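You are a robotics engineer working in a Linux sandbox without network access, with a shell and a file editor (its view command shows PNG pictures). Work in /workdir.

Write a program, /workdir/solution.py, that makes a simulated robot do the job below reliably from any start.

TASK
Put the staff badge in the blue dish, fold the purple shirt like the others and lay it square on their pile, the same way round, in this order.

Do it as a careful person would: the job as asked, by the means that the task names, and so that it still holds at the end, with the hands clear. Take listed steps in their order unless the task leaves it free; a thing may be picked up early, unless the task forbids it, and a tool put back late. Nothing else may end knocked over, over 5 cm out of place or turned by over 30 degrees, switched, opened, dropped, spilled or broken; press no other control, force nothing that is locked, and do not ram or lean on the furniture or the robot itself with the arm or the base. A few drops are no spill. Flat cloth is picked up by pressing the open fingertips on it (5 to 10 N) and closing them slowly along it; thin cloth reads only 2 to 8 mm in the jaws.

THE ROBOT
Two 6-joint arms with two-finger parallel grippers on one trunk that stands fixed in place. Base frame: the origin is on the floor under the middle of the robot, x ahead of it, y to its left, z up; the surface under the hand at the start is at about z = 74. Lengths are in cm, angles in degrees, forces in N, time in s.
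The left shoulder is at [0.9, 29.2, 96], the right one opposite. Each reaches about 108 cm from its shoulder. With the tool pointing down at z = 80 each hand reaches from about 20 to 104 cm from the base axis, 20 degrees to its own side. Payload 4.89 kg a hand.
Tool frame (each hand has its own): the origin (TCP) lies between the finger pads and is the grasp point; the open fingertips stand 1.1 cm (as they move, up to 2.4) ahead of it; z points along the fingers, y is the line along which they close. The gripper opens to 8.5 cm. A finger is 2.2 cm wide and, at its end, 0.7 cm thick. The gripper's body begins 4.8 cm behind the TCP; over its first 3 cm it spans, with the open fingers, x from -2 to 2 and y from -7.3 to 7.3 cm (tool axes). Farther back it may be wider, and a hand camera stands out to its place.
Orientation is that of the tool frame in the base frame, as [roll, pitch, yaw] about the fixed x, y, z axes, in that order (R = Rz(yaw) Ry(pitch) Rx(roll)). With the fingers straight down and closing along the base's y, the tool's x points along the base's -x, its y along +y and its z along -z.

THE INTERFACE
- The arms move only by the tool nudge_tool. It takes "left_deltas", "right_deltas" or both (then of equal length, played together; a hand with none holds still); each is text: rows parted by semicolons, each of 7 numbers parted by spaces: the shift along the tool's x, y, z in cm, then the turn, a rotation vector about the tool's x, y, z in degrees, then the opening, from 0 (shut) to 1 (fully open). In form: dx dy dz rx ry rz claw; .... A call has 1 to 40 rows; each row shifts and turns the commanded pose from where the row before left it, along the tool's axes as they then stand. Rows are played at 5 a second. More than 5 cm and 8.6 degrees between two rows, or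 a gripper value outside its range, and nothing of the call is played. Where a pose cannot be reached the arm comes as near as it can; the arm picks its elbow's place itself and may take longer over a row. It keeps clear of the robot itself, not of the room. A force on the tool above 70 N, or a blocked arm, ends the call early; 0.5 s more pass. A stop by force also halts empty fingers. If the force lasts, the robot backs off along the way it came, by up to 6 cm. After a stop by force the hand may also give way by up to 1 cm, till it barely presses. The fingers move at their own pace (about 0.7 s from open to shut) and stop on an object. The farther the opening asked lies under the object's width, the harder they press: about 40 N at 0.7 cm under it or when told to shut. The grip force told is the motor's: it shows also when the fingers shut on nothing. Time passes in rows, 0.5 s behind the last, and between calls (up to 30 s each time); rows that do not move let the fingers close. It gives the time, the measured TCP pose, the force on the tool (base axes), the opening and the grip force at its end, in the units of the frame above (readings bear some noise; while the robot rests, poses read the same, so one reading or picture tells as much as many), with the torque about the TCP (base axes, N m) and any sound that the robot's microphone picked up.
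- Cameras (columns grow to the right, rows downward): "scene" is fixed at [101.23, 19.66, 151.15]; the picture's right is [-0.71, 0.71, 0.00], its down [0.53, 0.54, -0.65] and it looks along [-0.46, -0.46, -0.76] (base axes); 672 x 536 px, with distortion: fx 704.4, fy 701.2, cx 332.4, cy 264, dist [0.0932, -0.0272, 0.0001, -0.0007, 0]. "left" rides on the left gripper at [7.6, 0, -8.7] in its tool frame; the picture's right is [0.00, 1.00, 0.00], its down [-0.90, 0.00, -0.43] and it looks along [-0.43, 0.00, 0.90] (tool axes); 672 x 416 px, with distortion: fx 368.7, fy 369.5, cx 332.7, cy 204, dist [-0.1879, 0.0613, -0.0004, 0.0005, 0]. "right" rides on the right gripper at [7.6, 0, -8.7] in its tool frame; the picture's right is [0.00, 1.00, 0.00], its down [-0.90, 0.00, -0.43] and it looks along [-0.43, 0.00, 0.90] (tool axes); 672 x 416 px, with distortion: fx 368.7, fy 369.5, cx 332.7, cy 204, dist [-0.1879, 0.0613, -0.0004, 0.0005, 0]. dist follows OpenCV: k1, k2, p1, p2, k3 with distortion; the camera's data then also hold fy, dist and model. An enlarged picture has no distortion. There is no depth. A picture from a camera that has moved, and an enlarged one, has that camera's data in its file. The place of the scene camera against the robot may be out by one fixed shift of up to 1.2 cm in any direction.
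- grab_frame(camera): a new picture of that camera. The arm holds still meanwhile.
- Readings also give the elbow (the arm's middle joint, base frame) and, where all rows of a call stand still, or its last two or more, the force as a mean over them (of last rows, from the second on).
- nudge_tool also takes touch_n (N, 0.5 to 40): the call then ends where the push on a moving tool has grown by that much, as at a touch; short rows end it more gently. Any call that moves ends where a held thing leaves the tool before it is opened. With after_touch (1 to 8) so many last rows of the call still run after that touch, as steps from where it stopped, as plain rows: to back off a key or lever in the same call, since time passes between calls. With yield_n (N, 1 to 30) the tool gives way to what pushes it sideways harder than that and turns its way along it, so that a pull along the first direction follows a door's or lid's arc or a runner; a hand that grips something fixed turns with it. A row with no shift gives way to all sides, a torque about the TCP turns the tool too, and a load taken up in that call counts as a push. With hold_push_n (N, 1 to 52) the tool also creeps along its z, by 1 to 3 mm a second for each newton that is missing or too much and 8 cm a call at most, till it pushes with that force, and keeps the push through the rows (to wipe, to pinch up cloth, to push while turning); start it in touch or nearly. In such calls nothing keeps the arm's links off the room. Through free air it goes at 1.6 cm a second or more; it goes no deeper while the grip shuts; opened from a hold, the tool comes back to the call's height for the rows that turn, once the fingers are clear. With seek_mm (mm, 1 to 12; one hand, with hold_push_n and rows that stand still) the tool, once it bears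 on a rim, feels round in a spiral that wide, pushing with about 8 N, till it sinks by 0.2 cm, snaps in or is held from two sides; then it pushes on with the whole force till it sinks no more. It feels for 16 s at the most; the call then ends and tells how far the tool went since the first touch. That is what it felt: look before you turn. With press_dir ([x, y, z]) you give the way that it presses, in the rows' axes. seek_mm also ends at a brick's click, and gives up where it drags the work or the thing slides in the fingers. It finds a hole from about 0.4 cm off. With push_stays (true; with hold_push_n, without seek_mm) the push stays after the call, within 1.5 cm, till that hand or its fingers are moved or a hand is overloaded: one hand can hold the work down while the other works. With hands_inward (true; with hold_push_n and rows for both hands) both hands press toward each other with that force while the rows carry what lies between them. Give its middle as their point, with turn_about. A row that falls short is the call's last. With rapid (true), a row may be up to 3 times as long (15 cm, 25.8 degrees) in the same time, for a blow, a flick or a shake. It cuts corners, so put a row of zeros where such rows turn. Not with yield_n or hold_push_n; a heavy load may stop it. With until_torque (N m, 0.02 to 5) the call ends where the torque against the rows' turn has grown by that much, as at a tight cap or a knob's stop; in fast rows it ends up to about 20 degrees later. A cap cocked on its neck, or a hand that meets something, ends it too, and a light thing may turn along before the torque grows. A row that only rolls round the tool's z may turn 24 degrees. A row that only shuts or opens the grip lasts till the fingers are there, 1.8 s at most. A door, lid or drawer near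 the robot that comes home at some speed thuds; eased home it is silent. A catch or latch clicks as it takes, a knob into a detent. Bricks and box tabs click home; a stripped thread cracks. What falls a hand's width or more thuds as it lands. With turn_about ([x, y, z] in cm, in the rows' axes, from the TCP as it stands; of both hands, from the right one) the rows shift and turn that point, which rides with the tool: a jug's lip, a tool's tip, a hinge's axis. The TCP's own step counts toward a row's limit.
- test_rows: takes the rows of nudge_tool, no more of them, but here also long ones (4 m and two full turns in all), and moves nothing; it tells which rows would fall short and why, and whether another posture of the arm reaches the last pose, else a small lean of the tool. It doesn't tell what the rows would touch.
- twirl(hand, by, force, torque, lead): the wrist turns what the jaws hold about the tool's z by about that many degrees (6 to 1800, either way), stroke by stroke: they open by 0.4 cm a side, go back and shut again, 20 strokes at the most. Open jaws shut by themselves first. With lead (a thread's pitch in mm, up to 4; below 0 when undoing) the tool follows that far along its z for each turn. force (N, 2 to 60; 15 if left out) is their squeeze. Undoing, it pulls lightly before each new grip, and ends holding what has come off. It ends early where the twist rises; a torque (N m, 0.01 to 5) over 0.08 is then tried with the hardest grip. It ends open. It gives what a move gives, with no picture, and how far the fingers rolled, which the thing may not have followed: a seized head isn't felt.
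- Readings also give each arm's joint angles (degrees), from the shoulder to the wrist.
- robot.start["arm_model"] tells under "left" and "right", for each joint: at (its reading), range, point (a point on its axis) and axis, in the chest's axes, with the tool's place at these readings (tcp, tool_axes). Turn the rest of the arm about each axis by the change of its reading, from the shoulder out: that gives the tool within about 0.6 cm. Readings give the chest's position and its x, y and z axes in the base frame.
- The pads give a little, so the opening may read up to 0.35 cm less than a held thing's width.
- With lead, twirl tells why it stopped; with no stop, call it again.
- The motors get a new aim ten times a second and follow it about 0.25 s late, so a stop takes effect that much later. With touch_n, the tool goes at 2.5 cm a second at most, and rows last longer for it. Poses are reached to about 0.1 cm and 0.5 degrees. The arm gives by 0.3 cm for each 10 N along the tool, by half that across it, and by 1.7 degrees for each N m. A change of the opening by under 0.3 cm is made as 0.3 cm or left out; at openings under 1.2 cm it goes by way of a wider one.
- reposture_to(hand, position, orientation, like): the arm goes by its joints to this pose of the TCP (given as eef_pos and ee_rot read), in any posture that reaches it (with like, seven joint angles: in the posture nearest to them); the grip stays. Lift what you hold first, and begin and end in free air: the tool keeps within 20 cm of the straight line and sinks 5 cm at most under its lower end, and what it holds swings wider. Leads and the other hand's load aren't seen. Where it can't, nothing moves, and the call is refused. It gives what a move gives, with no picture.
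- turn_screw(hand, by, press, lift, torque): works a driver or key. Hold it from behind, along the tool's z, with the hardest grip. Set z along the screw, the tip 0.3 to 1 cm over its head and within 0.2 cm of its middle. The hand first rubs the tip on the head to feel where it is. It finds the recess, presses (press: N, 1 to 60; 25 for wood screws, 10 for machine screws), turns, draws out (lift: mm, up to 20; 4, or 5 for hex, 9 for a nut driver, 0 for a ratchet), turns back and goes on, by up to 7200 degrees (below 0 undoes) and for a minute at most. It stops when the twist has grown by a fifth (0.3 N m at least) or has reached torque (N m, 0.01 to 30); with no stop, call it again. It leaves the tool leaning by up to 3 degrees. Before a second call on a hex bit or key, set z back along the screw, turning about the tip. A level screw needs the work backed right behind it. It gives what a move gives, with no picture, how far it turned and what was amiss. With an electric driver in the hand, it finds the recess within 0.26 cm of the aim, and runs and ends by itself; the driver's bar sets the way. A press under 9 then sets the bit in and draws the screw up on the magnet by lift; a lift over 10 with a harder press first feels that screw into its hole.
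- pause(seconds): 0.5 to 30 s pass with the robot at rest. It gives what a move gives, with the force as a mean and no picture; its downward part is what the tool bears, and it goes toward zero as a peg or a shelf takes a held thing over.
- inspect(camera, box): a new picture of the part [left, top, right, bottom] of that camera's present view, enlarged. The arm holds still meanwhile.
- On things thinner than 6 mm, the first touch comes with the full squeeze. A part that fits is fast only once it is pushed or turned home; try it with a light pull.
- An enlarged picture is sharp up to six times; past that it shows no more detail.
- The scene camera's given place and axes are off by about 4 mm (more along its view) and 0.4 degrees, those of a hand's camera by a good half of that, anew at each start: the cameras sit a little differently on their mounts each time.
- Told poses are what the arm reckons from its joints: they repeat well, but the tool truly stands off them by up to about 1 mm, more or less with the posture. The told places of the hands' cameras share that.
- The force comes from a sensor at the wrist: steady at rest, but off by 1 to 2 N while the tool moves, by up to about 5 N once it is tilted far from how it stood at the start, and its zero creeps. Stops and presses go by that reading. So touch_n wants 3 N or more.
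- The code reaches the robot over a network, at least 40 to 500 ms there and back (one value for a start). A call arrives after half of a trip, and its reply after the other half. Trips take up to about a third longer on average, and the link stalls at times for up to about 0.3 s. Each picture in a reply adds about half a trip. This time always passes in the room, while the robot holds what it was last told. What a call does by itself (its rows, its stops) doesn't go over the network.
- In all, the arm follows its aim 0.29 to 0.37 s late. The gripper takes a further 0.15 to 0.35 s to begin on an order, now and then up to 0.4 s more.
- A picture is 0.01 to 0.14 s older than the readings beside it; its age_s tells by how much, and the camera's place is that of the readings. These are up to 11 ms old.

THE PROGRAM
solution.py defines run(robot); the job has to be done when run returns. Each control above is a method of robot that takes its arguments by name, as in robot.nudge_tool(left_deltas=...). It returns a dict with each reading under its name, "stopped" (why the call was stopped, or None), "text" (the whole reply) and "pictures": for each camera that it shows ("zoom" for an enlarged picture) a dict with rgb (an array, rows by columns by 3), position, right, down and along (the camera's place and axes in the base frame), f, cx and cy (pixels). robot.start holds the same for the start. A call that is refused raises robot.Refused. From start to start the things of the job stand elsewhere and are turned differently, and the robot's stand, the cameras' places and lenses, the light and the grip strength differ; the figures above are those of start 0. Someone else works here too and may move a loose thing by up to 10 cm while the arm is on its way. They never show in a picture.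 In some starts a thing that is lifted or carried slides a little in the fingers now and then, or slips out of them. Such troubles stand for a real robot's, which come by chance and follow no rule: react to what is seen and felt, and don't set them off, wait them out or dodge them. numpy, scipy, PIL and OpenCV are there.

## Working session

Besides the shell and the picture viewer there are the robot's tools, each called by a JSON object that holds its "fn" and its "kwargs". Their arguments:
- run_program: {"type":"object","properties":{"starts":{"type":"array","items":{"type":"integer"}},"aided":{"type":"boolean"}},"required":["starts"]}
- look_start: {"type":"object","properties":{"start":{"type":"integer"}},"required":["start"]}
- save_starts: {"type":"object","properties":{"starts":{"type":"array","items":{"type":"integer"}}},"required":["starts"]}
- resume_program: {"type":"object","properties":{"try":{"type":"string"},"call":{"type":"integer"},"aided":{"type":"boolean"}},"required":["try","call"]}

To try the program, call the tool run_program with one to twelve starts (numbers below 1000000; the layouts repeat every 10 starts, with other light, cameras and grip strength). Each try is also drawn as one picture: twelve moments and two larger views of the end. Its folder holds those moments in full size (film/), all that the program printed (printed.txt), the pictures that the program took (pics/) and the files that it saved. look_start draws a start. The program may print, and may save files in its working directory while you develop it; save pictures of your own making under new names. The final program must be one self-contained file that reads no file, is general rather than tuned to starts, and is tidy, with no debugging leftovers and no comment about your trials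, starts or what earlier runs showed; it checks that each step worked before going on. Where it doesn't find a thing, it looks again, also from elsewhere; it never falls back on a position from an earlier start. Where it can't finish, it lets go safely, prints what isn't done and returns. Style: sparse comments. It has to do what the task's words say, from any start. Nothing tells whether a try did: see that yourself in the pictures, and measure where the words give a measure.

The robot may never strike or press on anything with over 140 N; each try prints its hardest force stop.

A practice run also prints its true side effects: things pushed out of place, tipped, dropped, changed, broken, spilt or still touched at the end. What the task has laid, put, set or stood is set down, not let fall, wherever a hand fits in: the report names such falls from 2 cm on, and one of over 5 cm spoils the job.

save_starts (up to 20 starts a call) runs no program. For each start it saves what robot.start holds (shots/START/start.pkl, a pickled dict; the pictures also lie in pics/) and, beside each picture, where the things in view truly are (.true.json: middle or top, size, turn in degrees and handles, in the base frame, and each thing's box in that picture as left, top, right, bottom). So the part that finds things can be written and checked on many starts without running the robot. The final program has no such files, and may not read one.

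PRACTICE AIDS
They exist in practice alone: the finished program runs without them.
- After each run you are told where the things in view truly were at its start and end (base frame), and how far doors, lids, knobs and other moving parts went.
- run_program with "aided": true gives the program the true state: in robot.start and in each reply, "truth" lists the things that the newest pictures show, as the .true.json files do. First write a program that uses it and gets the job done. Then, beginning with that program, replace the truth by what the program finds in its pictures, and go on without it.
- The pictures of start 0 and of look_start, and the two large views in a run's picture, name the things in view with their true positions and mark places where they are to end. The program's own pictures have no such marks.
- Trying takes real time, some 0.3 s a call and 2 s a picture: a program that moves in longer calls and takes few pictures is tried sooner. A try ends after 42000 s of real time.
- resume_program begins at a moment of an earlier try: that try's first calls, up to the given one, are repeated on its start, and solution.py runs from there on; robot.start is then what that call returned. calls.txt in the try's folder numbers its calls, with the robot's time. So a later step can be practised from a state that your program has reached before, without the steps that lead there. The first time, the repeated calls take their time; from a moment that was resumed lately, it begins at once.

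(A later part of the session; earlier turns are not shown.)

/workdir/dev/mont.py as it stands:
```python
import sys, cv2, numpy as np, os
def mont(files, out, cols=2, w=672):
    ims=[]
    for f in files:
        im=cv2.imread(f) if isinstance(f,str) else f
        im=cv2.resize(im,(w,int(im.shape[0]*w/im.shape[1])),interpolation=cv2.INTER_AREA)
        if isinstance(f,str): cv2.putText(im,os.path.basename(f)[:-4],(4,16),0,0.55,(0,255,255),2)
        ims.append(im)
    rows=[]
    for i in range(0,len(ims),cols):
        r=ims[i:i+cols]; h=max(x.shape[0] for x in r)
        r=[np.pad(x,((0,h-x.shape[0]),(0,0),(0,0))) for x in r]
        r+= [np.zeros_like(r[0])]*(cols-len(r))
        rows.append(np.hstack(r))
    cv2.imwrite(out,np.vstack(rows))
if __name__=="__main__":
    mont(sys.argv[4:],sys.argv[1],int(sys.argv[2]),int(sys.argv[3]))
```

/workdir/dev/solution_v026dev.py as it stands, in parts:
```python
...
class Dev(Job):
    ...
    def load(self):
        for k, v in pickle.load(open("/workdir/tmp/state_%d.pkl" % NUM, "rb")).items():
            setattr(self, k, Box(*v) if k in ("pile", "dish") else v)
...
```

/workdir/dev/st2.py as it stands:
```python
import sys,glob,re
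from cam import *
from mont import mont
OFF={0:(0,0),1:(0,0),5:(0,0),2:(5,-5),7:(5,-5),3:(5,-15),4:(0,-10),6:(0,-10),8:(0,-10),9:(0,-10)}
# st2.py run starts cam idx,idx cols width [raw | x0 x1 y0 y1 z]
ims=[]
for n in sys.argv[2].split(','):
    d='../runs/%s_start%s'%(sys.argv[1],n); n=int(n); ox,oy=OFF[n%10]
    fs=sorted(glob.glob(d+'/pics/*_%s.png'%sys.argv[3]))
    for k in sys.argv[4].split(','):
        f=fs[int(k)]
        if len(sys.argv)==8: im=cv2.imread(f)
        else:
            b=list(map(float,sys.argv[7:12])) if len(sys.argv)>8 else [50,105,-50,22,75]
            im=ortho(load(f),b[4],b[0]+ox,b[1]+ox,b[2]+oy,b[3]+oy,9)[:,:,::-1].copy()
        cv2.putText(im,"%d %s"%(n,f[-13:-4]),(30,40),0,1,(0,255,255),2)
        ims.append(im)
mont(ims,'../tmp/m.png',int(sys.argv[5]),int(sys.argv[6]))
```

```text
#91 t184 r7483 crease {right:4.2, left:5.3} || l (75.3 -9.1 75.3) w0.68 F(1.2 -0.7 1.2) | r (85.8 -32.2 75.2) w0.72 F(0.1 0.5 0.5)
#91 t184 r7483 shoulder 34.4 || l (75.3 -9.1 75.3) w0.68 F(1.2 -0.7 1.2) | r (85.8 -32.2 75.2) w0.72 F(0.1 0.5 0.5)
#92 t185 r7621 raised || l (73.6 -10.1 80.2) w0.68 F(0.6 -0.1 0.1) | r (84.1 -33.2 80.3) w0.72 F(-0.5 0.4 -0.5)
    true own ((59.7 -20.5 56.3) (71.0 -8.0 74.2) (66.9 -23.1 74.1) (56.0 -31.0 52.4)) neck (66.4 -10.6 75.0) top 83.7
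#96 t190 r7918 lifted || l (64.2 -16.0 110.5) w0.68 F(0.1 -0.5 0.0) | r (72.7 -39.2 111.2) w0.72 F(0.2 -0.4 -1.1)
#100 t196 r8323 swung || l (90.4 14.6 124.2) w0.68 F(0.1 0.0 1.2) | r (65.7 14.0 124.9) w0.68 F(-0.1 -1.6 -0.2)
    true own ((93.3 12.6 88.7) (94.2 12.4 119.3) (85.4 13.8 106.9) (84.5 15.2 79.8)) neck (95.0 18.6 115.4) top 128.1
#108 t209 r9171 draped || l (89.0 9.0 79.4) w0.68 F(0.5 0.1 1.5) | r (64.3 7.7 79.4) w0.68 F(-0.6 -0.4 0.3)
#113 t216 r9345 top ((79.3 19.3) 36.0 28.0 0.0 0.9) ((79.4 19.3) 36.0 27.4 1.6 0.9) ((79.0 18.8) 35.2 27.4 1.3 0.9) (75.5 17.8) (75.0 17.7) || l (71.6 18.9 115.4) w8.52 F(0.5 -0.7 1.0) | r (57.8 -33.1 104.1) w8.48 F(0.3 -0.3 0.5)
    true own ((92.0 21.6 78.1) (92.7 15.7 78.1) (83.8 26.4 79.7) (84.3 17.4 78.0)) neck (96.6 19.2 78.4) top 82.0
#113 t216 r9345 end || l (71.6 18.9 115.4) w8.52 F(0.5 -0.7 1.0) | r (57.8 -33.1 104.1) w8.48 F(0.3 -0.3 0.5)

start 130: the program ran to its end; ended at 237 s after 117 calls; force stops 0; side effects: none; picture: runs/026_start130/film.png
truly, at the start (base frame, cm): staff badge middle [69.8, -3.2, 74.8], turned -46.0 degrees; dish top [75.6, -47.1, 74.4], turned -110.0 degrees; purple work shirt middle [84.8, -19.8, 77.7], its own corners (two of the hem, then the upper outer ends) [[75.0, -23.8, 74.2], [84.3, -16.5, 74.3], [75.7, -8.5, 74.1], [80.0, -25.5, 74.1]], the middle of its top edge [95.5, -9.6, 74.2], 14% lying open
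truly, at the end (base frame, cm): staff badge middle [75.5, -47.1, 75.2], turned -110.0 degrees; dish top [75.6, -47.1, 74.4], turned -110.0 degrees; purple work shirt middle [77.9, 30.0, 79.1], its own corners (two of the hem, then the upper outer ends) [[91.0, 32.3, 78.1], [92.9, 28.8, 78.1], [83.9, 37.5, 79.2], [83.5, 28.1, 78.0]], the middle of its top edge [96.7, 29.0, 78.3], 28% lying open; folded purple shirt middle [79.7, 28.9, 76.9], turned -89.0 degrees; blue dish middle [75.6, -47.1, 75.2], turned -110.0 degrees; folded purple shirt middle [81.5, 28.2, 74.9], turned -91.0 degrees
) (72.5 -35.3 74.4) (73.6 6.3 74.1)) neck (56.3 -14.2 67.2) top 78.5
#75 t158 r6481 side hang || l (65.4 -5.0 127.2) w0.68 F(-2.7 3.0 -0.6) | r (77.3 -25.6 130.5) w0.65 F(0.4 1.7 -0.1)
    true own ((66.3 0.5 129.1) (63.9 0.1 87.8) (68.0 -10.3 75.7) (71.3 -8.4 116.0)) neck (68.4 1.4 110.9) top 133.5
#80 t168 r7010 side laid || l (54.8 -11.1 78.2) w0.68 F(-2.2 3.2 0.0) | r (63.9 -33.3 78.9) w0.65 F(0.8 0.3 -0.2)
#83 t175 r7163 laid -14.1 (0.3 -0.8 -1.5 -1.9 -1.8 -1.6 -1.0) (33.7 34.8 35.2 35.6 36.0 32.3 20.1) || l (53.5 36.8 106.2) w8.53 F(-0.5 -0.9 0.1) | r (77.2 -6.0 107.8) w8.53 F(0.1 -0.8 -0.2)
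#83 t175 r7163 cross (-14.4 -14.1 -13.4 -12.8 -12.6 -12.4) || l (53.5 36.8 106.2) w8.53 F(-0.5 -0.9 0.1) | r (77.2 -6.0 107.8) w8.53 F(0.1 -0.8 -0.2)
#86 t185 r7383 pressed || l (77.3 3.8 74.5) w5.32 F(-0.2 -1.7 5.6) | r (88.2 -19.1 74.5) w5.29 F(-1.7 -0.7 5.0)
#89 t190 r7900 crease {right:4.2, left:4.2} || l (75.0 2.4 75.2) w0.41 F(0.8 -1.9 0.2) | r (85.9 -20.4 75.1) w0.65 F(-0.6 0.7 -0.3)
#92 t196 r8236 pressed || l (76.8 3.5 74.5) w6.59 F(-1.7 -1.0 4.4) | r (85.9 -20.4 75.2) w0.65 F(-0.1 0.2 -0.5)
#95 t201 r8579 crease {right:4.2, left:5.5} || l (73.8 1.8 75.3) w0.65 F(0.4 -1.0 0.7) | r (85.9 -20.4 75.2) w0.65 F(-0.1 0.2 -0.1)
#95 t201 r8579 shoulder 34.3 || l (73.8 1.8 75.3) w0.65 F(0.4 -1.0 0.7) | r (85.9 -20.4 75.2) w0.65 F(-0.1 0.2 -0.1)
#96 t202 r8664 raised || l (72.1 0.7 80.3) w0.65 F(-0.3 -0.8 -0.9) | r (84.2 -21.4 80.2) w0.65 F(-0.4 -0.3 -0.7)
    true own ((59.1 -11.5 56.7) (64.8 1.4 74.2) (65.0 -12.5 74.1) (64.7 -11.5 76.7)) neck (62.0 5.0 74.6) top 83.6
#100 t207 r9059 lifted || l (63.5 -4.7 110.5) w0.65 F(-0.4 -0.4 -1.3) | r (72.0 -27.9 111.2) w0.65 F(-0.5 0.3 -0.9)
#104 t215 r9455 swung || l (90.3 24.9 124.2) w0.59 F(-1.8 1.6 -0.5) | r (65.6 24.3 125.0) w0.65 F(2.6 0.6 1.2)
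    true own ((92.5 21.3 89.8) (95.0 23.7 115.5) (85.2 22.5 105.3) (83.9 23.2 80.3)) neck (95.9 28.4 115.7) top 127.8
#112 t228 r10078 draped || l (88.8 19.4 79.4) w0.59 F(0.2 1.0 0.3) | r (64.1 18.1 79.5) w0.65 F(2.3 1.2 1.4)
#117 t236 r10176 top ((79.0 29.7) 36.5 28.3 1.0 0.9) ((79.0 29.8) 36.7 27.5 0.2 0.9) ((78.8 29.2) 35.2 27.4 1.2 0.9) (74.8 30.2) (74.8 30.0) || l (71.6 29.1 115.6) w8.53 F(0.0 -1.2 -0.3) | r (58.0 -24.2 104.1) w8.53 F(0.0 -0.1 0.4)
    true own ((91.0 32.3 78.1) (92.9 28.8 78.1) (83.9 37.5 79.2) (83.5 28.1 78.0)) neck (96.7 29.0 78.3) top 81.5
#117 t236 r10176 end || l (71.6 29.1 115.6) w8.53 F(0.0 -1.2 -0.3) | r (58.0 -24.2 104.1) w8.53 F(0.0 -0.1 0.4)

start 133: the program crashed; ended at 164 s after 85 calls; force stops 0; side effects: ws tee is still touched; picture: runs/026_start133/film.png
truly, at the start (base frame, cm): staff badge middle [76.8, -11.8, 74.8], turned -6.0 degrees; dish top [90.5, -54.2, 74.4], turned -88.0 degrees; purple work shirt middle [89.8, -34.8, 77.7], its own corners (two of the hem, then the upper outer ends) [[80.0, -38.8, 74.2], [89.3, -31.5, 74.3], [80.7, -23.5, 74.1], [85.0, -40.5, 74.1]], the middle of its top edge [100.5, -24.6, 74.2], 14% lying open; folded purple shirt middle [84.7, 13.9, 76.9], turned -89.0 degrees; folded purple shirt middle [86.5, 13.2, 74.9], turned -91.0 degrees; blue dish middle [90.5, -54.2, 75.2], turned -88.0 degrees
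truly, at the end (base frame, cm): staff badge middle [90.8, -54.3, 75.2], turned -88.0 degrees; dish top [90.5, -54.2, 74.4], turned -88.0 degrees; purple work shirt middle [74.9, -25.2, 85.8], its own corners (two of the hem, then the upper outer ends) [[63.0, -15.0, 102.6], [61.5, -38.1, 70.4], [68.7, -47.0, 74.8], [72.2, -11.5, 88.8]], the middle of its top edge [62.6, -17.8, 83.6], 27% lying open; folded purple shirt middle [84.7, 13.9, 76.9], turned -89.0 degrees; folded purple shirt middle [86.5, 13.2, 74.9], turned -91.0 degrees
0 91.6) w8.48 F(1.1 0.1 -1.3) | r (56.1 -47.4 80.6) w3.05 F(-3.6 -2.0 -1.0)
#75 t142 r4827 rim 23.0 25.8 || l (49.0 4.0 91.6) w8.48 F(1.6 0.3 -1.6) | r (69.6 -17.6 106.0) w8.51 F(-0.3 -0.2 0.3)
#77 t153 r4998 hooked || l (64.4 -9.6 74.6) w0.45 F(3.4 0.0 1.6) | r (88.5 -7.3 77.1) w7.00 F(-0.1 -0.4 0.1)
#78 t155 r5101 pressed || l (64.4 -9.6 74.6) w0.45 F(2.8 -0.3 1.7) | r (88.4 -7.3 74.3) w7.03 F(-0.7 -0.5 4.5)
#81 t160 r5513 corner || l (64.4 -9.6 74.6) w0.45 F(2.9 0.1 1.6) | r (88.4 -10.7 75.2) w0.76 F(-0.4 0.1 -0.4)
    true own ((62.7 -5.4 72.2) (62.1 -50.0 72.1) (73.1 -50.5 74.8) (76.9 -2.7 74.8)) neck (63.1 -25.7 66.4) top 79.5
Traceback (most recent call last):
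  File "solution.py", line 1250, in run
    j.stow_badge(); j.fold_shirt(); j.save()
                    ~~~~~~~~~~~~^^
  File "solution.py", line 1114, in fold_shirt
    self.crease = self.fold_on_table(self.take_side())
                  ~~~~~~~~~~~~~~~~~~^^^^^^^^^^^^^^^^^^
  File "solution.py", line 994, in fold_on_table
    self.carry({"left": (self.pos["left"] + vec(0, -1, 5), held["left"] @ turn(UP, 30)),
    ~~~~~~~~~~^^^^^^^^^^^^^^^^^^^^^^^^^^^^^^^^^^^^^^^^^^^^^^^^^^^^^^^^^^^^^^^^^^^^^^^^^^
  File "solution.py", line 687, in carry
    stopped = self.go(*legs, step=step, most=most)
  File "solution.py", line 1213, in go
    out = Job.go(self, *legs, step=step, spin=spin, **options)
  File "solution.py", line 173, in go
    self.take(self.robot.nudge_tool(**{h + "_deltas": self.rows(h, v) for h, v in part.items()}, **options))
              ~~~~~~~~~~~~~~~~~~~~~^^^^^^^^^^^^^^^^^^^^^^^^^^^^^^^^^^^^^^^^^^^^^^^^^^^^^^^^^^^^^^^^^^^^^^^^
Refused: row 1 steps farther than a row can; nothing moved
```

```bash
cd /workdir/dev; grep -h -E "picked|^#[0-9]+ t[0-9]+ r[0-9]+ up " ../runs/026_*/printed.txt | cut -c1-140; echo; cut -c1-220 ../runs/026_start121/printed.txt | head -40; tail -5 ../runs/026_start133/calls.txt; python3 st2.py 026 120,122,123,124,125,126,127,128,129,130 left -1 4 450 54 104 5 55 80.5
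```

```text
#30 t61 r721 picked || l (43.7 5.9 118.8) w8.53 F(0.4 -0.6 0.3) | r (78.7 -9.0 74.4) w0.48 F(-0.4 -0.5 5.5)
#31 t64 r1148 up || l (61.5 18.4 118.7) w8.53 F(-1.0 -0.3 2.6) | r (74.4 -8.7 109.4) w0.41 F(0.7 1.8 -0.6)
#31 t65 r738 picked || l (43.7 5.8 118.7) w8.53 F(1.7 -3.9 1.2) | r (78.3 -9.1 74.4) w1.55 F(0.2 -0.9 4.7)
#32 t67 r1146 up || l (61.6 18.3 118.7) w8.53 F(1.3 -2.8 0.7) | r (74.0 -8.7 109.4) w0.48 F(0.9 0.4 -1.3)
#30 t56 r656 picked || l (43.8 5.8 118.7) w8.51 F(-0.8 2.0 -1.6) | r (83.1 -13.9 74.4) w0.55 F(0.2 -0.7 2.5)
#31 t59 r1110 up || l (61.5 18.3 118.7) w8.51 F(-2.3 0.5 -1.7) | r (78.6 -13.6 109.5) w0.55 F(0.5 0.5 -0.5)
#31 t65 r1255 picked || l (43.7 5.9 118.6) w8.51 F(0.5 -1.9 2.8) | r (83.1 -23.6 74.5) w0.49 F(-0.3 -0.8 5.6)
#32 t68 r1617 up || l (61.5 18.2 118.7) w8.51 F(1.1 -1.7 2.6) | r (78.8 -23.2 109.5) w0.43 F(-0.1 0.3 -2.3)
#30 t57 r696 picked || l (43.7 5.9 118.7) w8.51 F(-1.0 0.0 -1.5) | r (78.3 -19.4 74.5) w0.48 F(-1.5 -0.1 5.9)
#31 t60 r1119 up || l (61.7 18.2 118.6) w8.51 F(-0.7 1.8 -1.0) | r (74.0 -19.2 109.5) w0.41 F(-1.7 0.4 -1.2)
#31 t60 r640 picked || l (43.7 5.8 118.8) w8.51 F(-2.6 -0.9 -0.8) | r (78.0 -9.0 74.5) w0.57 F(1.3 -1.2 7.0)
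#32 t62 r1016 up || l (61.6 18.4 118.7) w8.51 F(-1.4 -1.5 0.3) | r (73.7 -8.7 109.5) w0.46 F(2.3 0.3 0.7)
#30 t59 r701 picked || l (43.8 5.8 118.7) w8.52 F(0.3 -2.5 1.4) | r (78.1 -19.0 74.4) w1.56 F(-0.2 -0.5 2.2)
#31 t62 r1070 up || l (61.6 18.3 118.7) w8.52 F(1.1 -4.5 3.3) | r (73.7 -18.6 109.5) w0.39 F(-0.9 -0.5 -1.1)
#31 t71 r712 picked || l (43.7 5.9 118.8) w8.53 F(-1.6 -2.1 -0.4) | r (82.8 -14.0 74.4) w0.43 F(-0.5 -1.4 4.3)
#32 t74 r1130 up || l (61.7 18.2 118.8) w8.53 F(-1.4 -1.8 -0.5) | r (78.6 -13.6 109.5) w0.41 F(0.2 -0.1 -1.3)
#30 t56 r646 picked || l (43.6 5.9 118.8) w8.51 F(1.8 -2.3 0.2) | r (78.0 -19.0 74.6) w0.76 F(-0.7 -0.5 4.4)
#31 t58 r1013 up || l (61.6 18.3 118.8) w8.51 F(-0.7 -1.0 -2.2) | r (73.6 -18.7 109.6) w0.43 F(0.0 0.2 -1.9)
#31 t60 r735 picked || l (43.6 5.9 118.7) w8.52 F(1.2 0.1 1.8) | r (78.0 -18.6 74.4) w0.48 F(-1.0 -0.8 4.0)
#32 t62 r1116 up || l (61.7 18.3 118.8) w8.52 F(1.0 0.8 0.6) | r (73.5 -18.3 109.5) w0.40 F(-0.5 -0.9 -1.2)
#30 t59 r710 picked || l (43.7 5.9 118.7) w8.53 F(-2.2 4.8 -0.4) | r (78.2 -8.6 74.4) w0.49 F(0.1 -0.6 6.0)
#31 t62 r1134 up || l (61.5 18.4 118.7) w8.53 F(-2.8 1.2 0.2) | r (73.7 -8.2 109.4) w0.43 F(0.7 1.8 0.1)
#41 t74 r894 picked || l (43.7 5.9 118.8) w8.51 F(1.7 0.1 0.6) | r (83.4 -24.5 74.6) w0.53 F(-1.2 -1.7 7.5)
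#42 t77 r1225 up || l (61.6 18.3 118.7) w8.51 F(1.1 -0.6 2.7) | r (79.1 -24.1 109.5) w0.53 F(-1.8 -0.3 -1.2)

variant {}
#7 t16 r50 edge 60.0 || l (58.9 4.3 71.9) w0.00 F(-1.1 1.0 0.3) | r (60.4 -20.9 126.8) w8.53 F(0.3 0.3 -0.3)
#10 t20 r65 survey 74.0 60.0 -58.5 77.7 ((79.2 28.9) 35.0 27.1 1.5 0.9) (75.3 29.5) (84.9 -19.5) || l (71.7 29.1 117.5) w8.53 F(-0.8 1.0 -0.3) | r (60.4 -21.0 126.8) w8.53 F(0.0 0.0 0.0)
#14 t29 r91 badge ((69.8 4.2) 5.8 3.5 -4.6 1.0) 30 || l (71.7 29.1 117.5) w8.53 F(-0.5 0.5 -0.5) | r (61.5 5.0 87.1) w6.52 F(1.3 0.8 -0.3)
#20 t42 r141 dish ((75.2 -51.3) 11.9 9.2 5.4 1.0) (75.1 -50.0 77.3) || l (71.7 29.1 117.5) w8.53 F(-0.6 0.8 -0.1) | r (74.4 -40.7 85.9) w3.40 F(-0.1 0.4 0.0)
#25 t50 r175 placed ((75.4 -51.4) 5.6 3.4 -84.8 1.0) ((75.2 -51.3) 11.9 9.1 5.3 1.0) || l (71.8 29.1 117.5) w8.53 F(-0.1 1.3 -0.8) | r (74.4 -42.3 87.7) w8.53 F(-0.2 -0.4 -0.1)
#27 t55 r191 lobes ((79.3 -10.6)) (78.2 -9.0) || l (71.8 29.2 117.5) w8.53 F(-0.3 0.5 0.0) | r (74.7 -11.5 113.8) w8.53 F(-0.4 -0.1 -0.1)
#31 t65 r738 picked || l (43.7 5.8 118.7) w8.53 F(1.7 -3.9 1.2) | r (78.3 -9.1 74.4) w1.55 F(0.2 -0.9 4.7)
    SLOW #32 408 s
#32 t67 r1146 up || l (61.6 18.3 118.7) w8.53 F(1.3 -2.8 0.7) | r (74.0 -8.7 109.4) w0.48 F(0.9 0.4 -1.3)
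#39 t76 r2094 tips (((61.9 -13.6 99.6) 6.0 -107.2) ((74.3 -5.8 106.2) 5.2 -91.6)) || l (53.2 15.3 118.6) w8.53 F(0.9 -4.0 1.9) | r (65.9 -7.0 170.0) w0.48 F(0.8 2.1 -2.5)
#41 t80 r2365 catch (73.8 -5.8 106.2) (-2.0 0.8) (75.6 -6.5 109.8) || l (74.6 4.1 114.7) w8.53 F(0.5 -1.9 1.1) | r (65.9 -7.0 170.0) w0.48 F(1.4 2.7 -2.8)
    SLOW #44 335 s
#45 t90 r3267 span 63.1 || l (72.1 20.5 133.9) w0.24 F(1.3 -6.8 -0.2) | r (72.2 -44.2 134.1) w0.43 F(1.0 5.1 -1.1)
#47 t93 r3464 hem down 0.0 || l (52.0 19.6 118.8) w0.24 F(1.3 -5.5 0.5) | r (52.0 -43.4 118.7) w0.41 F(0.9 3.6 -0.8)
#56 t107 r4154 tips (((67.3 -15.8 99.5) 9.0 -81.8) ((75.4 -1.8 106.1) 5.8 -89.8)) || l (53.1 15.3 118.6) w8.53 F(1.9 -3.7 1.1) | r (66.1 -7.0 170.0) w0.41 F(1.9 2.5 -2.4)
#58 t110 r4279 catch (74.9 -1.8 106.0) (-3.0 0.5) (75.7 -2.5 109.7) || l (75.4 8.0 114.7) w8.53 F(0.7 -2.5 0.6) | r (66.0 -7.0 170.1) w0.41 F(1.5 2.5 -2.7)
#62 t120 r4740 span 62.3 || l (72.0 20.0 133.9) w0.32 F(1.2 -7.1 -0.4) | r (71.9 -43.9 134.1) w0.41 F(1.0 5.1 -0.5)
#64 t123 r4887 hem down 0.1 || l (52.0 19.3 118.9) w0.32 F(1.4 -5.7 -0.2) | r (52.0 -43.1 118.7) w0.41 F(0.8 3.9 -0.7)
    WARN #67 right row 5/6 m -1.4 (63.7 -6.4 170.0) (36.4 39.3 0.0 129.3 141.4 0.0) spare -1.1 right -26.0
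#73 t137 r5610 tips (((69.6 -14.4 99.5) 5.8 -60.9) ((76.0 -3.5 106.0) 8.5 -88.8)) || l (53.2 15.3 118.7) w8.53 F(1.6 -3.6 0.8) | r (66.0 -7.0 169.9) w0.41 F(2.0 2.3 -2.5)
#75 t140 r5732 catch (75.5 -3.5 106.0) (-1.8 0.0) (77.6 -4.1 109.6) || l (75.8 6.3 114.6) w8.53 F(0.9 -2.1 0.3) | r (65.9 -7.1 170.0) w0.41 F(1.5 2.4 -2.3)
#79 t150 r6408 span 62.4 || l (72.0 20.2 133.9) w0.32 F(1.3 -7.0 -0.2) | r (71.8 -43.7 134.0) w0.41 F(0.6 4.9 -0.9)
#81 t153 r6580 hem down 0.1 || l (52.0 19.3 118.7) w0.32 F(1.9 -5.7 0.2) | r (52.1 -43.1 118.8) w0.41 F(0.9 3.5 -0.6)
#90 t168 r7227 tips (((75.2 -9.9 99.7) 3.8 -51.8) ((71.5 2.3 106.0) 5.8 -43.8)) || l (53.2 15.2 118.6) w8.48 F(1.8 -4.5 1.6) | r (66.2 -6.9 170.0) w0.41 F(1.5 2.8 -2.7)
#92 t170 r7298 catch (71.4 2.1 106.0) (-1.2 0.2) (73.5 3.3 109.6) || l (64.4 9.1 114.5) w8.48 F(1.5 -4.2 1.4) | r (66.1 -7.0 170.1) w0.41 F(0.5 2.4 -2.8)
#96 t181 r7888 span 64.7 || l (72.0 21.3 134.0) w0.20 F(0.9 -6.3 -0.1) | r (72.1 -45.0 134.1) w0.41 F(0.8 4.1 -1.1)
#98 t184 r8017 hem down 0.0 || l (52.1 20.3 118.6) w0.20 F(1.8 -5.0 0.0) | r (52.0 -44.3 118.8) w0.41 F(0.9 3.0 -1.1)
#107 t198 r8605 tips (((67.6 -15.3 98.8) 6.5 -63.5) ((73.3 -0.3 105.5) 3.2 -67.4)) || l (53.1 15.3 118.8) w8.53 F(1.3 -4.5 0.9) | r (65.9 -7.1 170.1) w0.41 F(1.6 3.1 -2.3)
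#109 t201 r8715 catch (73.1 -0.4 105.5) (-3.5 0.8) (73.5 -1.0 109.1) || l (69.6 8.8 114.0) w8.53 F(0.8 -3.4 0.4) | r (65.9 -7.1 170.1) w0.41 F(1.5 2.9 -3.4)
#113 t211 r9277 span 63.2 || l (72.1 20.6 134.0) w0.28 F(1.4 -6.7 -0.5) | r (72.0 -44.2 134.2) w0.41 F(1.3 4.7 -1.2)
#115 t214 r9401 hem down 0.0 || l (52.0 19.5 118.8) w0.24 F(1.6 -5.4 0.0) | r (52.1 -43.6 118.7) w0.41 F(1.2 3.5 -0.9)
TROUBLE the shirt could not be spread by its cuffs
    true own ((64.1 -11.4 97.9) (57.8 -8.2 120.1) (65.1 -6.5 167.0) (73.0 -0.4 107.3)) neck (59.5 -6.5 140.8) top 172.5
#119 t222 r9713 end || l (69.2 8.9 115.5) w8.53 F(1.6 -3.9 0.9) | r (65.9 -7.0 169.9) w0.36 F(2.0 2.4 -2.8)
80 158.8 s nudge_tool
81 160.0 s nudge_tool
82 160.1 s grab_frame
83 162.1 s nudge_tool
84 164.1 s nudge_tool
```

View /workdir/tmp/m.png

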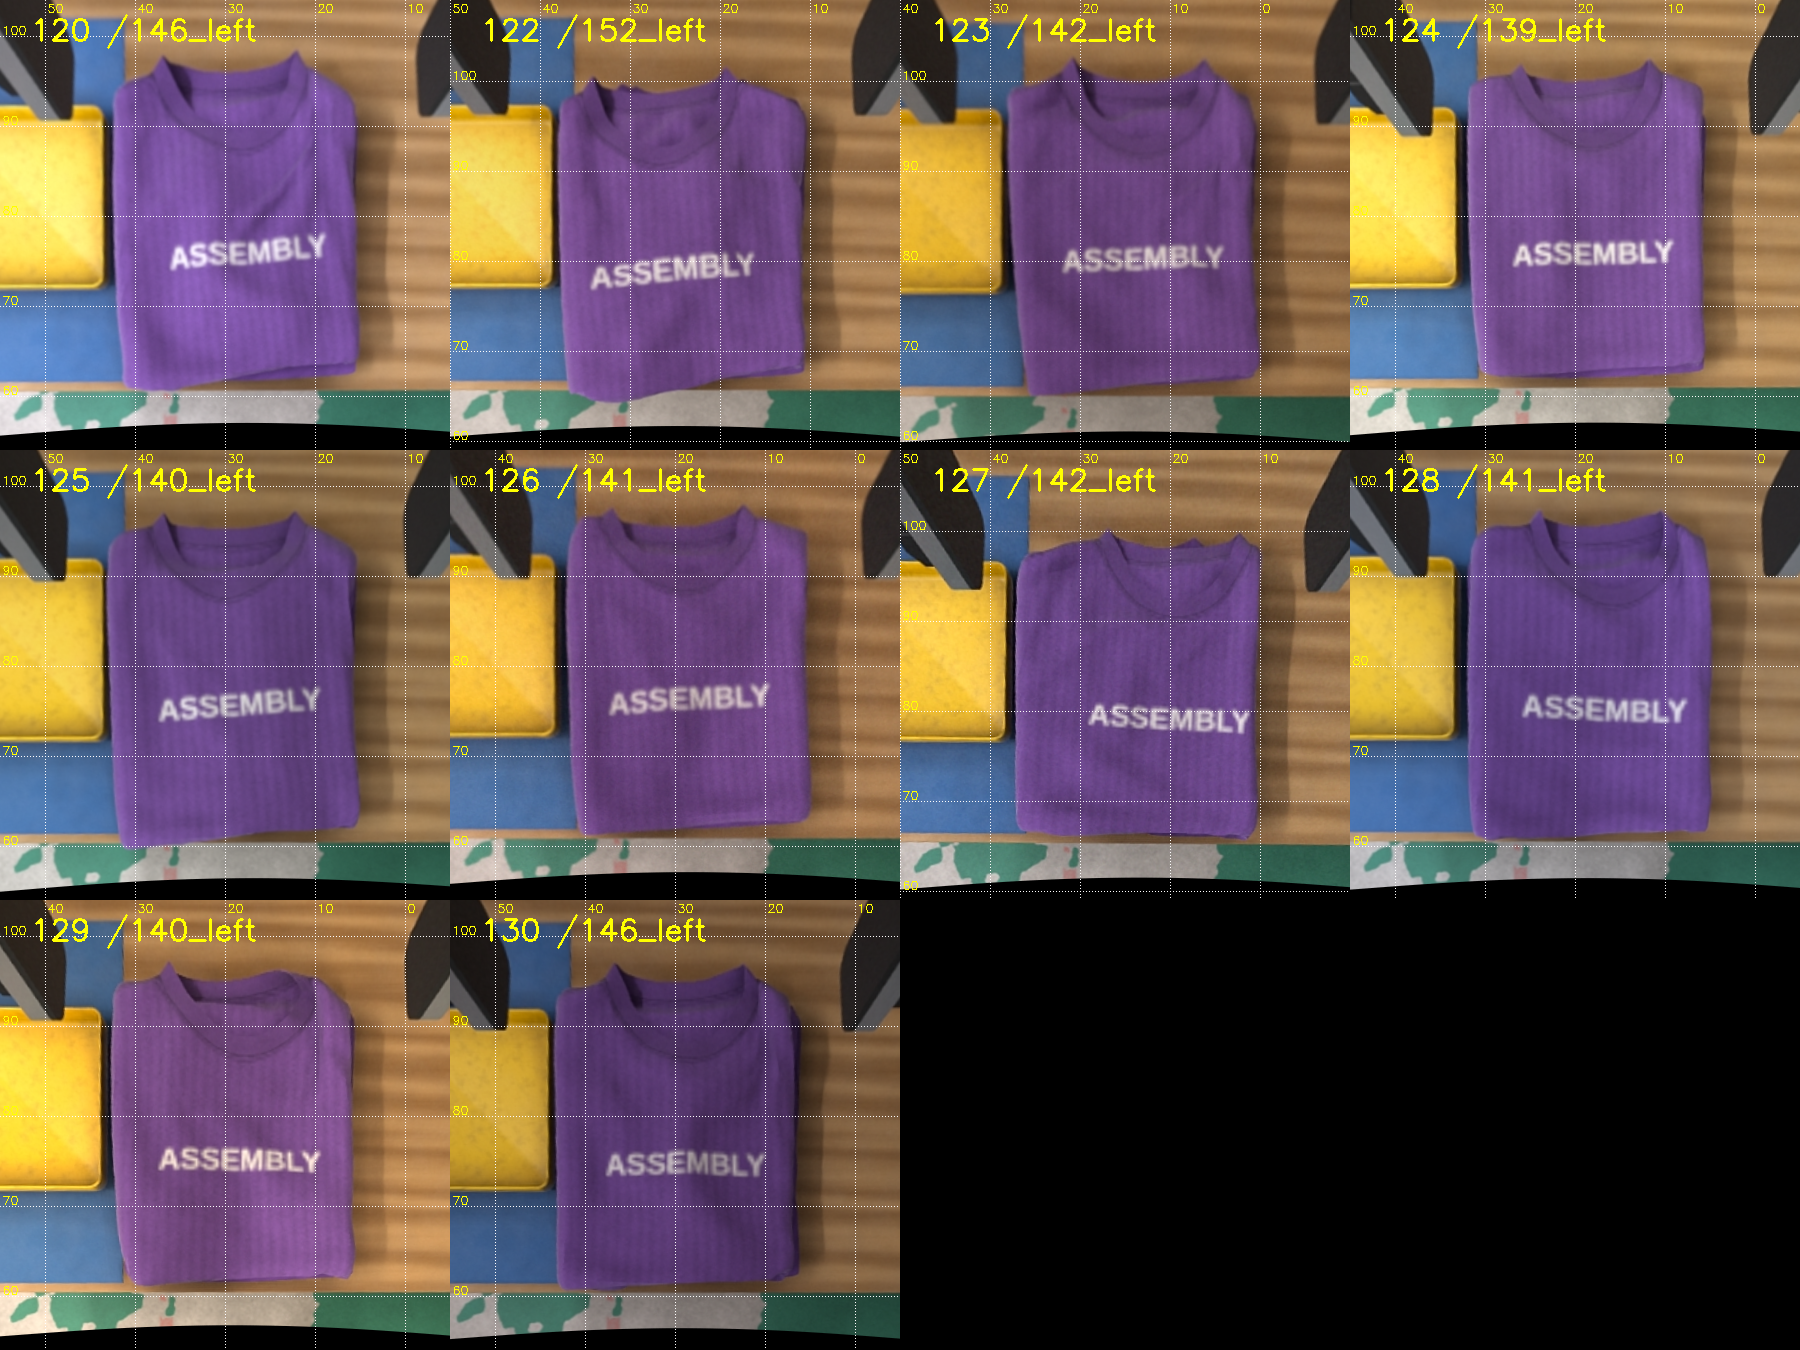

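View /workdir/runs/026_start121/film.png

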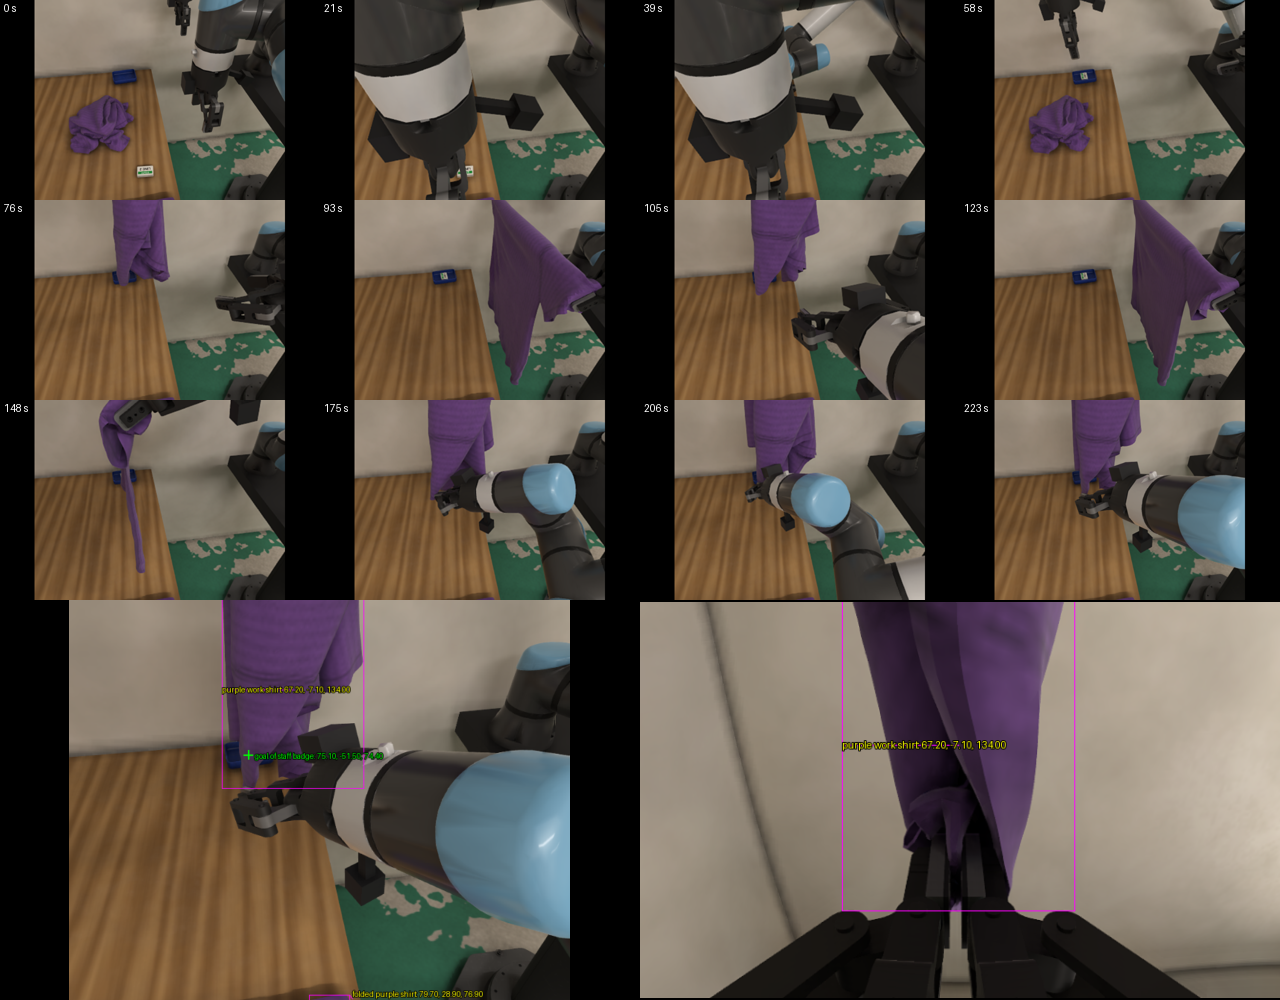

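```bash
cd /workdir/dev; ls ../runs/026_start121/pics | grep png | tr '\n' ' '; cat mont.py; cut -c1-200 ../runs/026_start133/printed.txt | head -40
```

```text
000_left.png 000_right.png 000_scene.png 002_left.png 003_right.png 013_left.png 018_right.png 026_right.png 033_right.png 035_right.png 046_left.png 048_left.png 051_left.png 053_left.png 062_scene.png 068_left.png 071_left.png 073_left.png 075_left.png 083_scene.png 089_left.png 091_left.png 093_left.png 096_left.png 103_scene.png 109_left.png 111_left.png 113_left.png 115_left.png 122_scene.png 128_left.png 130_left.png 132_left.png 134_left.png 141_scene.png 145_scene.png import sys, cv2, numpy as np, os
def mont(files, out, cols=2, w=672):
    ims=[]
    for f in files:
        im=cv2.imread(f) if isinstance(f,str) else f
        im=cv2.resize(im,(w,int(im.shape[0]*w/im.shape[1])),interpolation=cv2.INTER_AREA)
        if isinstance(f,str): cv2.putText(im,os.path.basename(f)[:-4],(4,16),0,0.55,(0,255,255),2)
        ims.append(im)
    rows=[]
    for i in range(0,len(ims),cols):
        r=ims[i:i+cols]; h=max(x.shape[0] for x in r)
        r=[np.pad(x,((0,h-x.shape[0]),(0,0),(0,0))) for x in r]
        r+= [np.zeros_like(r[0])]*(cols-len(r))
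        rows.append(np.hstack(r))
    cv2.imwrite(out,np.vstack(rows))
if __name__=="__main__":
    mont(sys.argv[4:],sys.argv[1],int(sys.argv[2]),int(sys.argv[3]))
variant {}
    WARN #0 right row 0/9 m -5.3 (57.7 -46.7 107.4) (-20.3 1.8 98.4 100.8 89.9 -20.3) spare 28.3 right -55.8
#7 t15 r44 edge 65.0 || l (63.9 -7.5 72.0) w0.00 F(-1.0 -0.3 0.1) | r (60.3 -21.0 126.8) w8.51 F(-0.5 0.2 -0.3)
#10 t19 r61 survey 74.1 65.0 -74.3 77.8 ((84.1 13.7) 34.9 27.0 1.7 0.9) (80.2 12.3) (90.2 -35.4) || l (73.7 13.9 118.0) w8.51 F(-0.1 0.1 -0.3) | r (60.4 -21.0 126.8) w8.51 F(0.1 -0.3 -0.2)
#24 t42 r134 badge ((69.9 -16.9) 5.9 3.5 -3.4 1.0) 30 || l (73.7 13.9 118.0) w8.51 F(0.2 -0.2 0.3) | r (61.4 -17.7 87.1) w6.55 F(-1.5 -1.1 -0.1)
#30 t52 r200 dish ((90.8 -54.4) 12.1 9.2 2.2 1.0) (90.8 -53.1 77.4) || l (73.7 13.9 118.0) w8.51 F(-0.1 0.0 -0.1) | r (90.3 -44.4 86.0) w3.39 F(-0.6 -1.5 -1.1)
#35 t60 r347 placed ((91.2 -54.5) 5.6 3.5 -88.4 1.0) ((90.8 -54.4) 12.1 9.1 2.4 1.0) || l (73.7 13.9 118.0) w8.51 F(0.0 -0.1 -0.1) | r (90.5 -45.4 87.7) w8.51 F(-0.5 -2.1 -0.7)
#37 t65 r365 lobes ((84.5 -26.1)) (83.3 -24.5) || l (73.7 13.8 118.0) w8.51 F(0.2 -0.3 0.0) | r (80.2 -27.3 113.7) w8.51 F(-0.3 0.0 0.4)
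#41 t74 r894 picked || l (43.7 5.9 118.8) w8.51 F(1.7 0.1 0.6) | r (83.4 -24.5 74.6) w0.53 F(-1.2 -1.7 7.5)
    SLOW #42 331 s
#42 t77 r1225 up || l (61.6 18.3 118.7) w8.51 F(1.1 -0.6 2.7) | r (79.1 -24.1 109.5) w0.53 F(-1.8 -0.3 -1.2)
#49 t84 r1973 tips (((62.6 -14.5 98.6) 5.2 -105.7) ((75.7 -9.0 105.3) 4.2 -89.1)) || l (53.1 15.2 118.8) w8.51 F(1.6 -0.5 1.5) | r (65.9 -7.0 170.0) w0.53 F(-6.5 -2.1 -0.2)
#51 t87 r2189 catch (74.7 -9.0 104.5) (-3.2 0.8) (75.8 -9.7 108.9) || l (75.5 0.9 113.8) w8.51 F(1.5 0.0 2.2) | r (65.9 -7.0 170.0) w0.53 F(-6.3 -2.3 -0.3)
    SLOW #54 375 s
#55 t98 r3209 span 64.6 || l (77.0 7.9 133.9) w0.25 F(1.9 -2.7 -1.4) | r (77.1 -58.3 134.1) w0.56 F(-3.4 0.1 -2.1)
#57 t102 r3371 hem down 1.0 || l (57.0 7.1 119.0) w0.25 F(1.5 -1.3 -0.9) | r (57.1 -57.4 118.9) w0.53 F(-4.1 -1.3 -1.9)
#63 t113 r3881 hem {left:(-6.2 3.8), right:(-45.7 3.3)} || l (49.0 -12.1 91.5) w8.29 F(1.7 0.3 -1.3) | r (48.9 -43.4 91.7) w8.51 F(-2.7 -2.4 -1.3)
#64 t119 r4036 edge grasp || l (64.3 -6.3 74.4) w0.28 F(2.3 0.2 -0.8) | r (64.0 -45.7 74.5) w0.31 F(-4.1 -4.0 -1.2)
#66 t124 r4283 hem hang || l (69.1 -8.0 141.8) w0.28 F(1.9 -0.6 -1.4) | r (69.0 -47.4 142.3) w0.31 F(-4.3 -2.2 -1.6)
#67 t127 r4420 edge contact || l (69.9 -8.0 130.6) w0.28 F(1.5 -0.3 -1.5) | r (70.1 -47.4 131.1) w0.31 F(-4.0 -2.4 -1.7)
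#69 t134 r4692 hem laid || l (62.7 -8.1 76.0) w0.28 F(2.0 -0.2 -0.6) | r (62.7 -47.4 75.9) w0.31 F(-3.0 -1.9 -0.1)
#72 t137 r4815 overhangs (10.3 9.8 9.8 8.3 7.3 6.1 6.1 2.0 -10.8) 18.2 || l (49.0 -12.0 91.6) w8.48 F(1.1 0.1 -1.3) | r (56.1 -47.4 80.6) w3.05 F(-3.6 -2.0 -1.0)
#75 t142 r4827 rim 23.0 25.8 || l (49.0 4.0 91.6) w8.48 F(1.6 0.3 -1.6) | r (69.6 -17.6 106.0) w8.51 F(-0.3 -0.2 0.3)
#77 t153 r4998 hooked || l (64.4 -9.6 74.6) w0.45 F(3.4 0.0 1.6) | r (88.5 -7.3 77.1) w7.00 F(-0.1 -0.4 0.1)
#78 t155 r5101 pressed || l (64.4 -9.6 74.6) w0.45 F(2.8 -0.3 1.7) | r (88.4 -7.3 74.3) w7.03 F(-0.7 -0.5 4.5)
#81 t160 r5513 corner || l (64.4 -9.6 74.6) w0.45 F(2.9 0.1 1.6) | r (88.4 -10.7 75.2) w0.76 F(-0.4 0.1 -0.4)
    true own ((62.7 -5.4 72.2) (62.1 -50.0 72.1) (73.1 -50.5 74.8) (76.9 -2.7 74.8)) neck (63.1 -25.7 66.4) top 79.5
Traceback (most recent call last):
  File "solution.py", line 1250, in run
    j.stow_badge(); j.fold_shirt(); j.save()
                    ~~~~~~~~~~~~^^
  File "solution.py", line 1114, in fold_shirt
    self.crease = self.fold_on_table(self.take_side())
                  ~~~~~~~~~~~~~~~~~~^^^^^^^^^^^^^^^^^^
  File "solution.py", line 994, in fold_on_table
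    self.carry({"left": (self.pos["left"] + vec(0, -1, 5), held["left"] @ turn(UP, 30)),
```

```bash
cd /workdir/dev; R=../runs/026_start121/pics; cat $R/062_scene.json | cut -c1-400; echo; python3 - <<'E'
import json,glob,numpy as np
for n in range(40):
    j=json.load(open(f'/workdir/shots/{n}/pics/000_scene.json')); print(n,np.round(j['position'],0),np.round(j['along'],2),end=' | ' if n%2==0 else '\n')
E
grep -h "hem down" ../runs/02[236]_*/printed.txt | cut -c1-30 | awk '{print $6}' | sort | uniq -c; python3 mont.py ../tmp/m.png 2 672 $R/062_scene.png $R/103_scene.png; sed -n '/^class SideView/,/^def /p' vis.py
```

```text
{"position": [71.12, 42.59, 144.58], "right": [-0.9883, 0.1522, 0.0], "down": [0.1029, 0.6677, -0.7373], "along": [-0.1122, -0.7287, -0.6756], "f": 580.4, "cx": 332.4, "cy": 264.0, "fy": 577.7, "dist": [0.0932, -0.0272, 0.0001, -0.0007, 0], "model": "radial", "age_s": 0.071}

0 [101.  20. 151.] [-0.46 -0.46 -0.76] | 1 [113. -39. 160.] [-0.53  0.16 -0.83]
2 [118. -47. 154.] [-0.58  0.24 -0.78] | 3 [ 82.  22. 160.] [-0.22 -0.59 -0.78]
4 [104.  27. 187.] [-0.35 -0.48 -0.81] | 5 [115.  64. 159.] [-0.42 -0.7  -0.58]
6 [117. -28. 161.] [-0.6  -0.01 -0.8 ] | 7 [ 92.  43. 133.] [-0.32 -0.79 -0.53]
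8 [110.   5. 150.] [-0.58 -0.44 -0.69] | 9 [ 88.  40. 139.] [-0.28 -0.75 -0.59]
10 [106.   5. 154.] [-0.52 -0.32 -0.79] | 11 [ 82.  36. 149.] [-0.26 -0.64 -0.72]
12 [ 77.  45. 136.] [-0.16 -0.82 -0.55] | 13 [116.  -3. 158.] [-0.57 -0.3  -0.76]
14 [117. -45. 158.] [-0.55  0.15 -0.82] | 15 [ 95.  40. 141.] [-0.36 -0.7  -0.62]
16 [ 93.  28. 148.] [-0.35 -0.62 -0.71] | 17 [112.   8. 155.] [-0.54 -0.43 -0.73]
18 [ 70.  22. 155.] [-0.09 -0.63 -0.77] | 19 [ 73.  47. 136.] [-0.12 -0.81 -0.57]
20 [107.  29. 141.] [-0.58 -0.55 -0.61] | 21 [ 73.  47. 137.] [-0.14 -0.78 -0.6 ]
22 [105.  23. 154.] [-0.48 -0.51 -0.72] | 23 [ 86.  25. 154.] [-0.22 -0.62 -0.75]
24 [101.  46. 177.] [-0.27 -0.65 -0.71] | 25 [ 90.  30. 153.] [-0.32 -0.59 -0.74]
26 [108.  -5. 159.] [-0.51 -0.27 -0.82] | 27 [116.   6. 158.] [-0.55 -0.34 -0.76]
28 [114. -17. 160.] [-0.59 -0.15 -0.79] | 29 [ 79.  22. 160.] [-0.2  -0.55 -0.81]
30 [116. -47. 149.] [-0.62  0.27 -0.74] | 31 [108.   0. 160.] [-0.56 -0.25 -0.79]
32 [ 99.  36. 131.] [-0.41 -0.73 -0.56] | 33 [ 52.  61. 175.] [ 0.17 -0.73 -0.66]
34 [114.  -9. 157.] [-0.59 -0.26 -0.77] | 35 [ 81.  35. 144.] [-0.25 -0.7  -0.67]
36 [115.  -6. 151.] [-0.62 -0.3  -0.72] | 37 [ 69.  44. 146.] [-0.06 -0.77 -0.64]
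38 [104.  13. 152.] [-0.48 -0.48 -0.74] | 39 [102.  31. 144.] [-0.45 -0.62 -0.64]
      3 0.0
      2 0.1
     35 1.0
class SideView:
    """A picture laid on an upright plane through a spot; low is the lower outline of the cloth in it."""

    def __init__(self, pic, spot, heading=None, heights=(60, 175)):
        self.eye, self.spot = pic["position"], vec(*spot[:2], 0)
        self.across = unit(np.cross(UP, self.spot - self.eye)) if heading is None else along(heading + 90)
        self.s, self.z = np.arange(-32, 32, 0.25), np.arange(*heights, 0.25)
        uv = project(pic, self.spot + self.s[:, None, None] * self.across + self.z[:, None] * UP).astype(np.float32)
        c = cv2.remap(colours(pic), uv[..., 0], uv[..., 1], cv2.INTER_LINEAR)
        self.seen = c[..., 3] > 0.9
        parts, count = ndimage.label(ndimage.binary_opening(purple(c) & self.seen))
        weight = ndimage.sum(np.ones_like(parts) * (self.z - self.z[0]), parts, range(1, count + 2))
        self.cloth = parts == 1 + np.argmax(weight)
        self.low = np.where(self.cloth.any(1), self.z[self.cloth.argmax(1)], np.inf)

    def point(self, i):
        return self.spot + self.s[i] * self.across + self.low[i] * UP

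    def ray(self, i):
        return unit(self.point(i) - self.eye)

    def lobe(self, i, rise):
        """The first and last column of the lobe that ends in column i, up to a height above its end."""
        runs, _ = ndimage.label(self.low <= self.low[i] + rise)
        return np.flatnonzero(runs == runs[i])[[0, -1]]

    def free(self, i):
        """How far up the lobe hangs apart from the rest."""
        return min(self.low[max(i - 22, 0):i + 1].max(), self.low[i:i + 23].max(), self.low[i] + 9) - self.low[i]

    def ends(self):
        """The columns in which the outline points down."""
        found = []
        for i in np.flatnonzero((self.low == ndimage.minimum_filter1d(self.low, 13)) & np.isfinite(self.low)):
            a, b = np.clip(self.lobe(i, 0.3), i - 6, i + 6)
            if self.seen[i, max(self.cloth[i].argmax() - 3, 0)] and all(abs((a + b) // 2 - k) > 7 for k in found):
                found.append((a + b) // 2)
        return found


End = namedtuple("End", "point free heading")


def hanging_ends(pics, axis):
```

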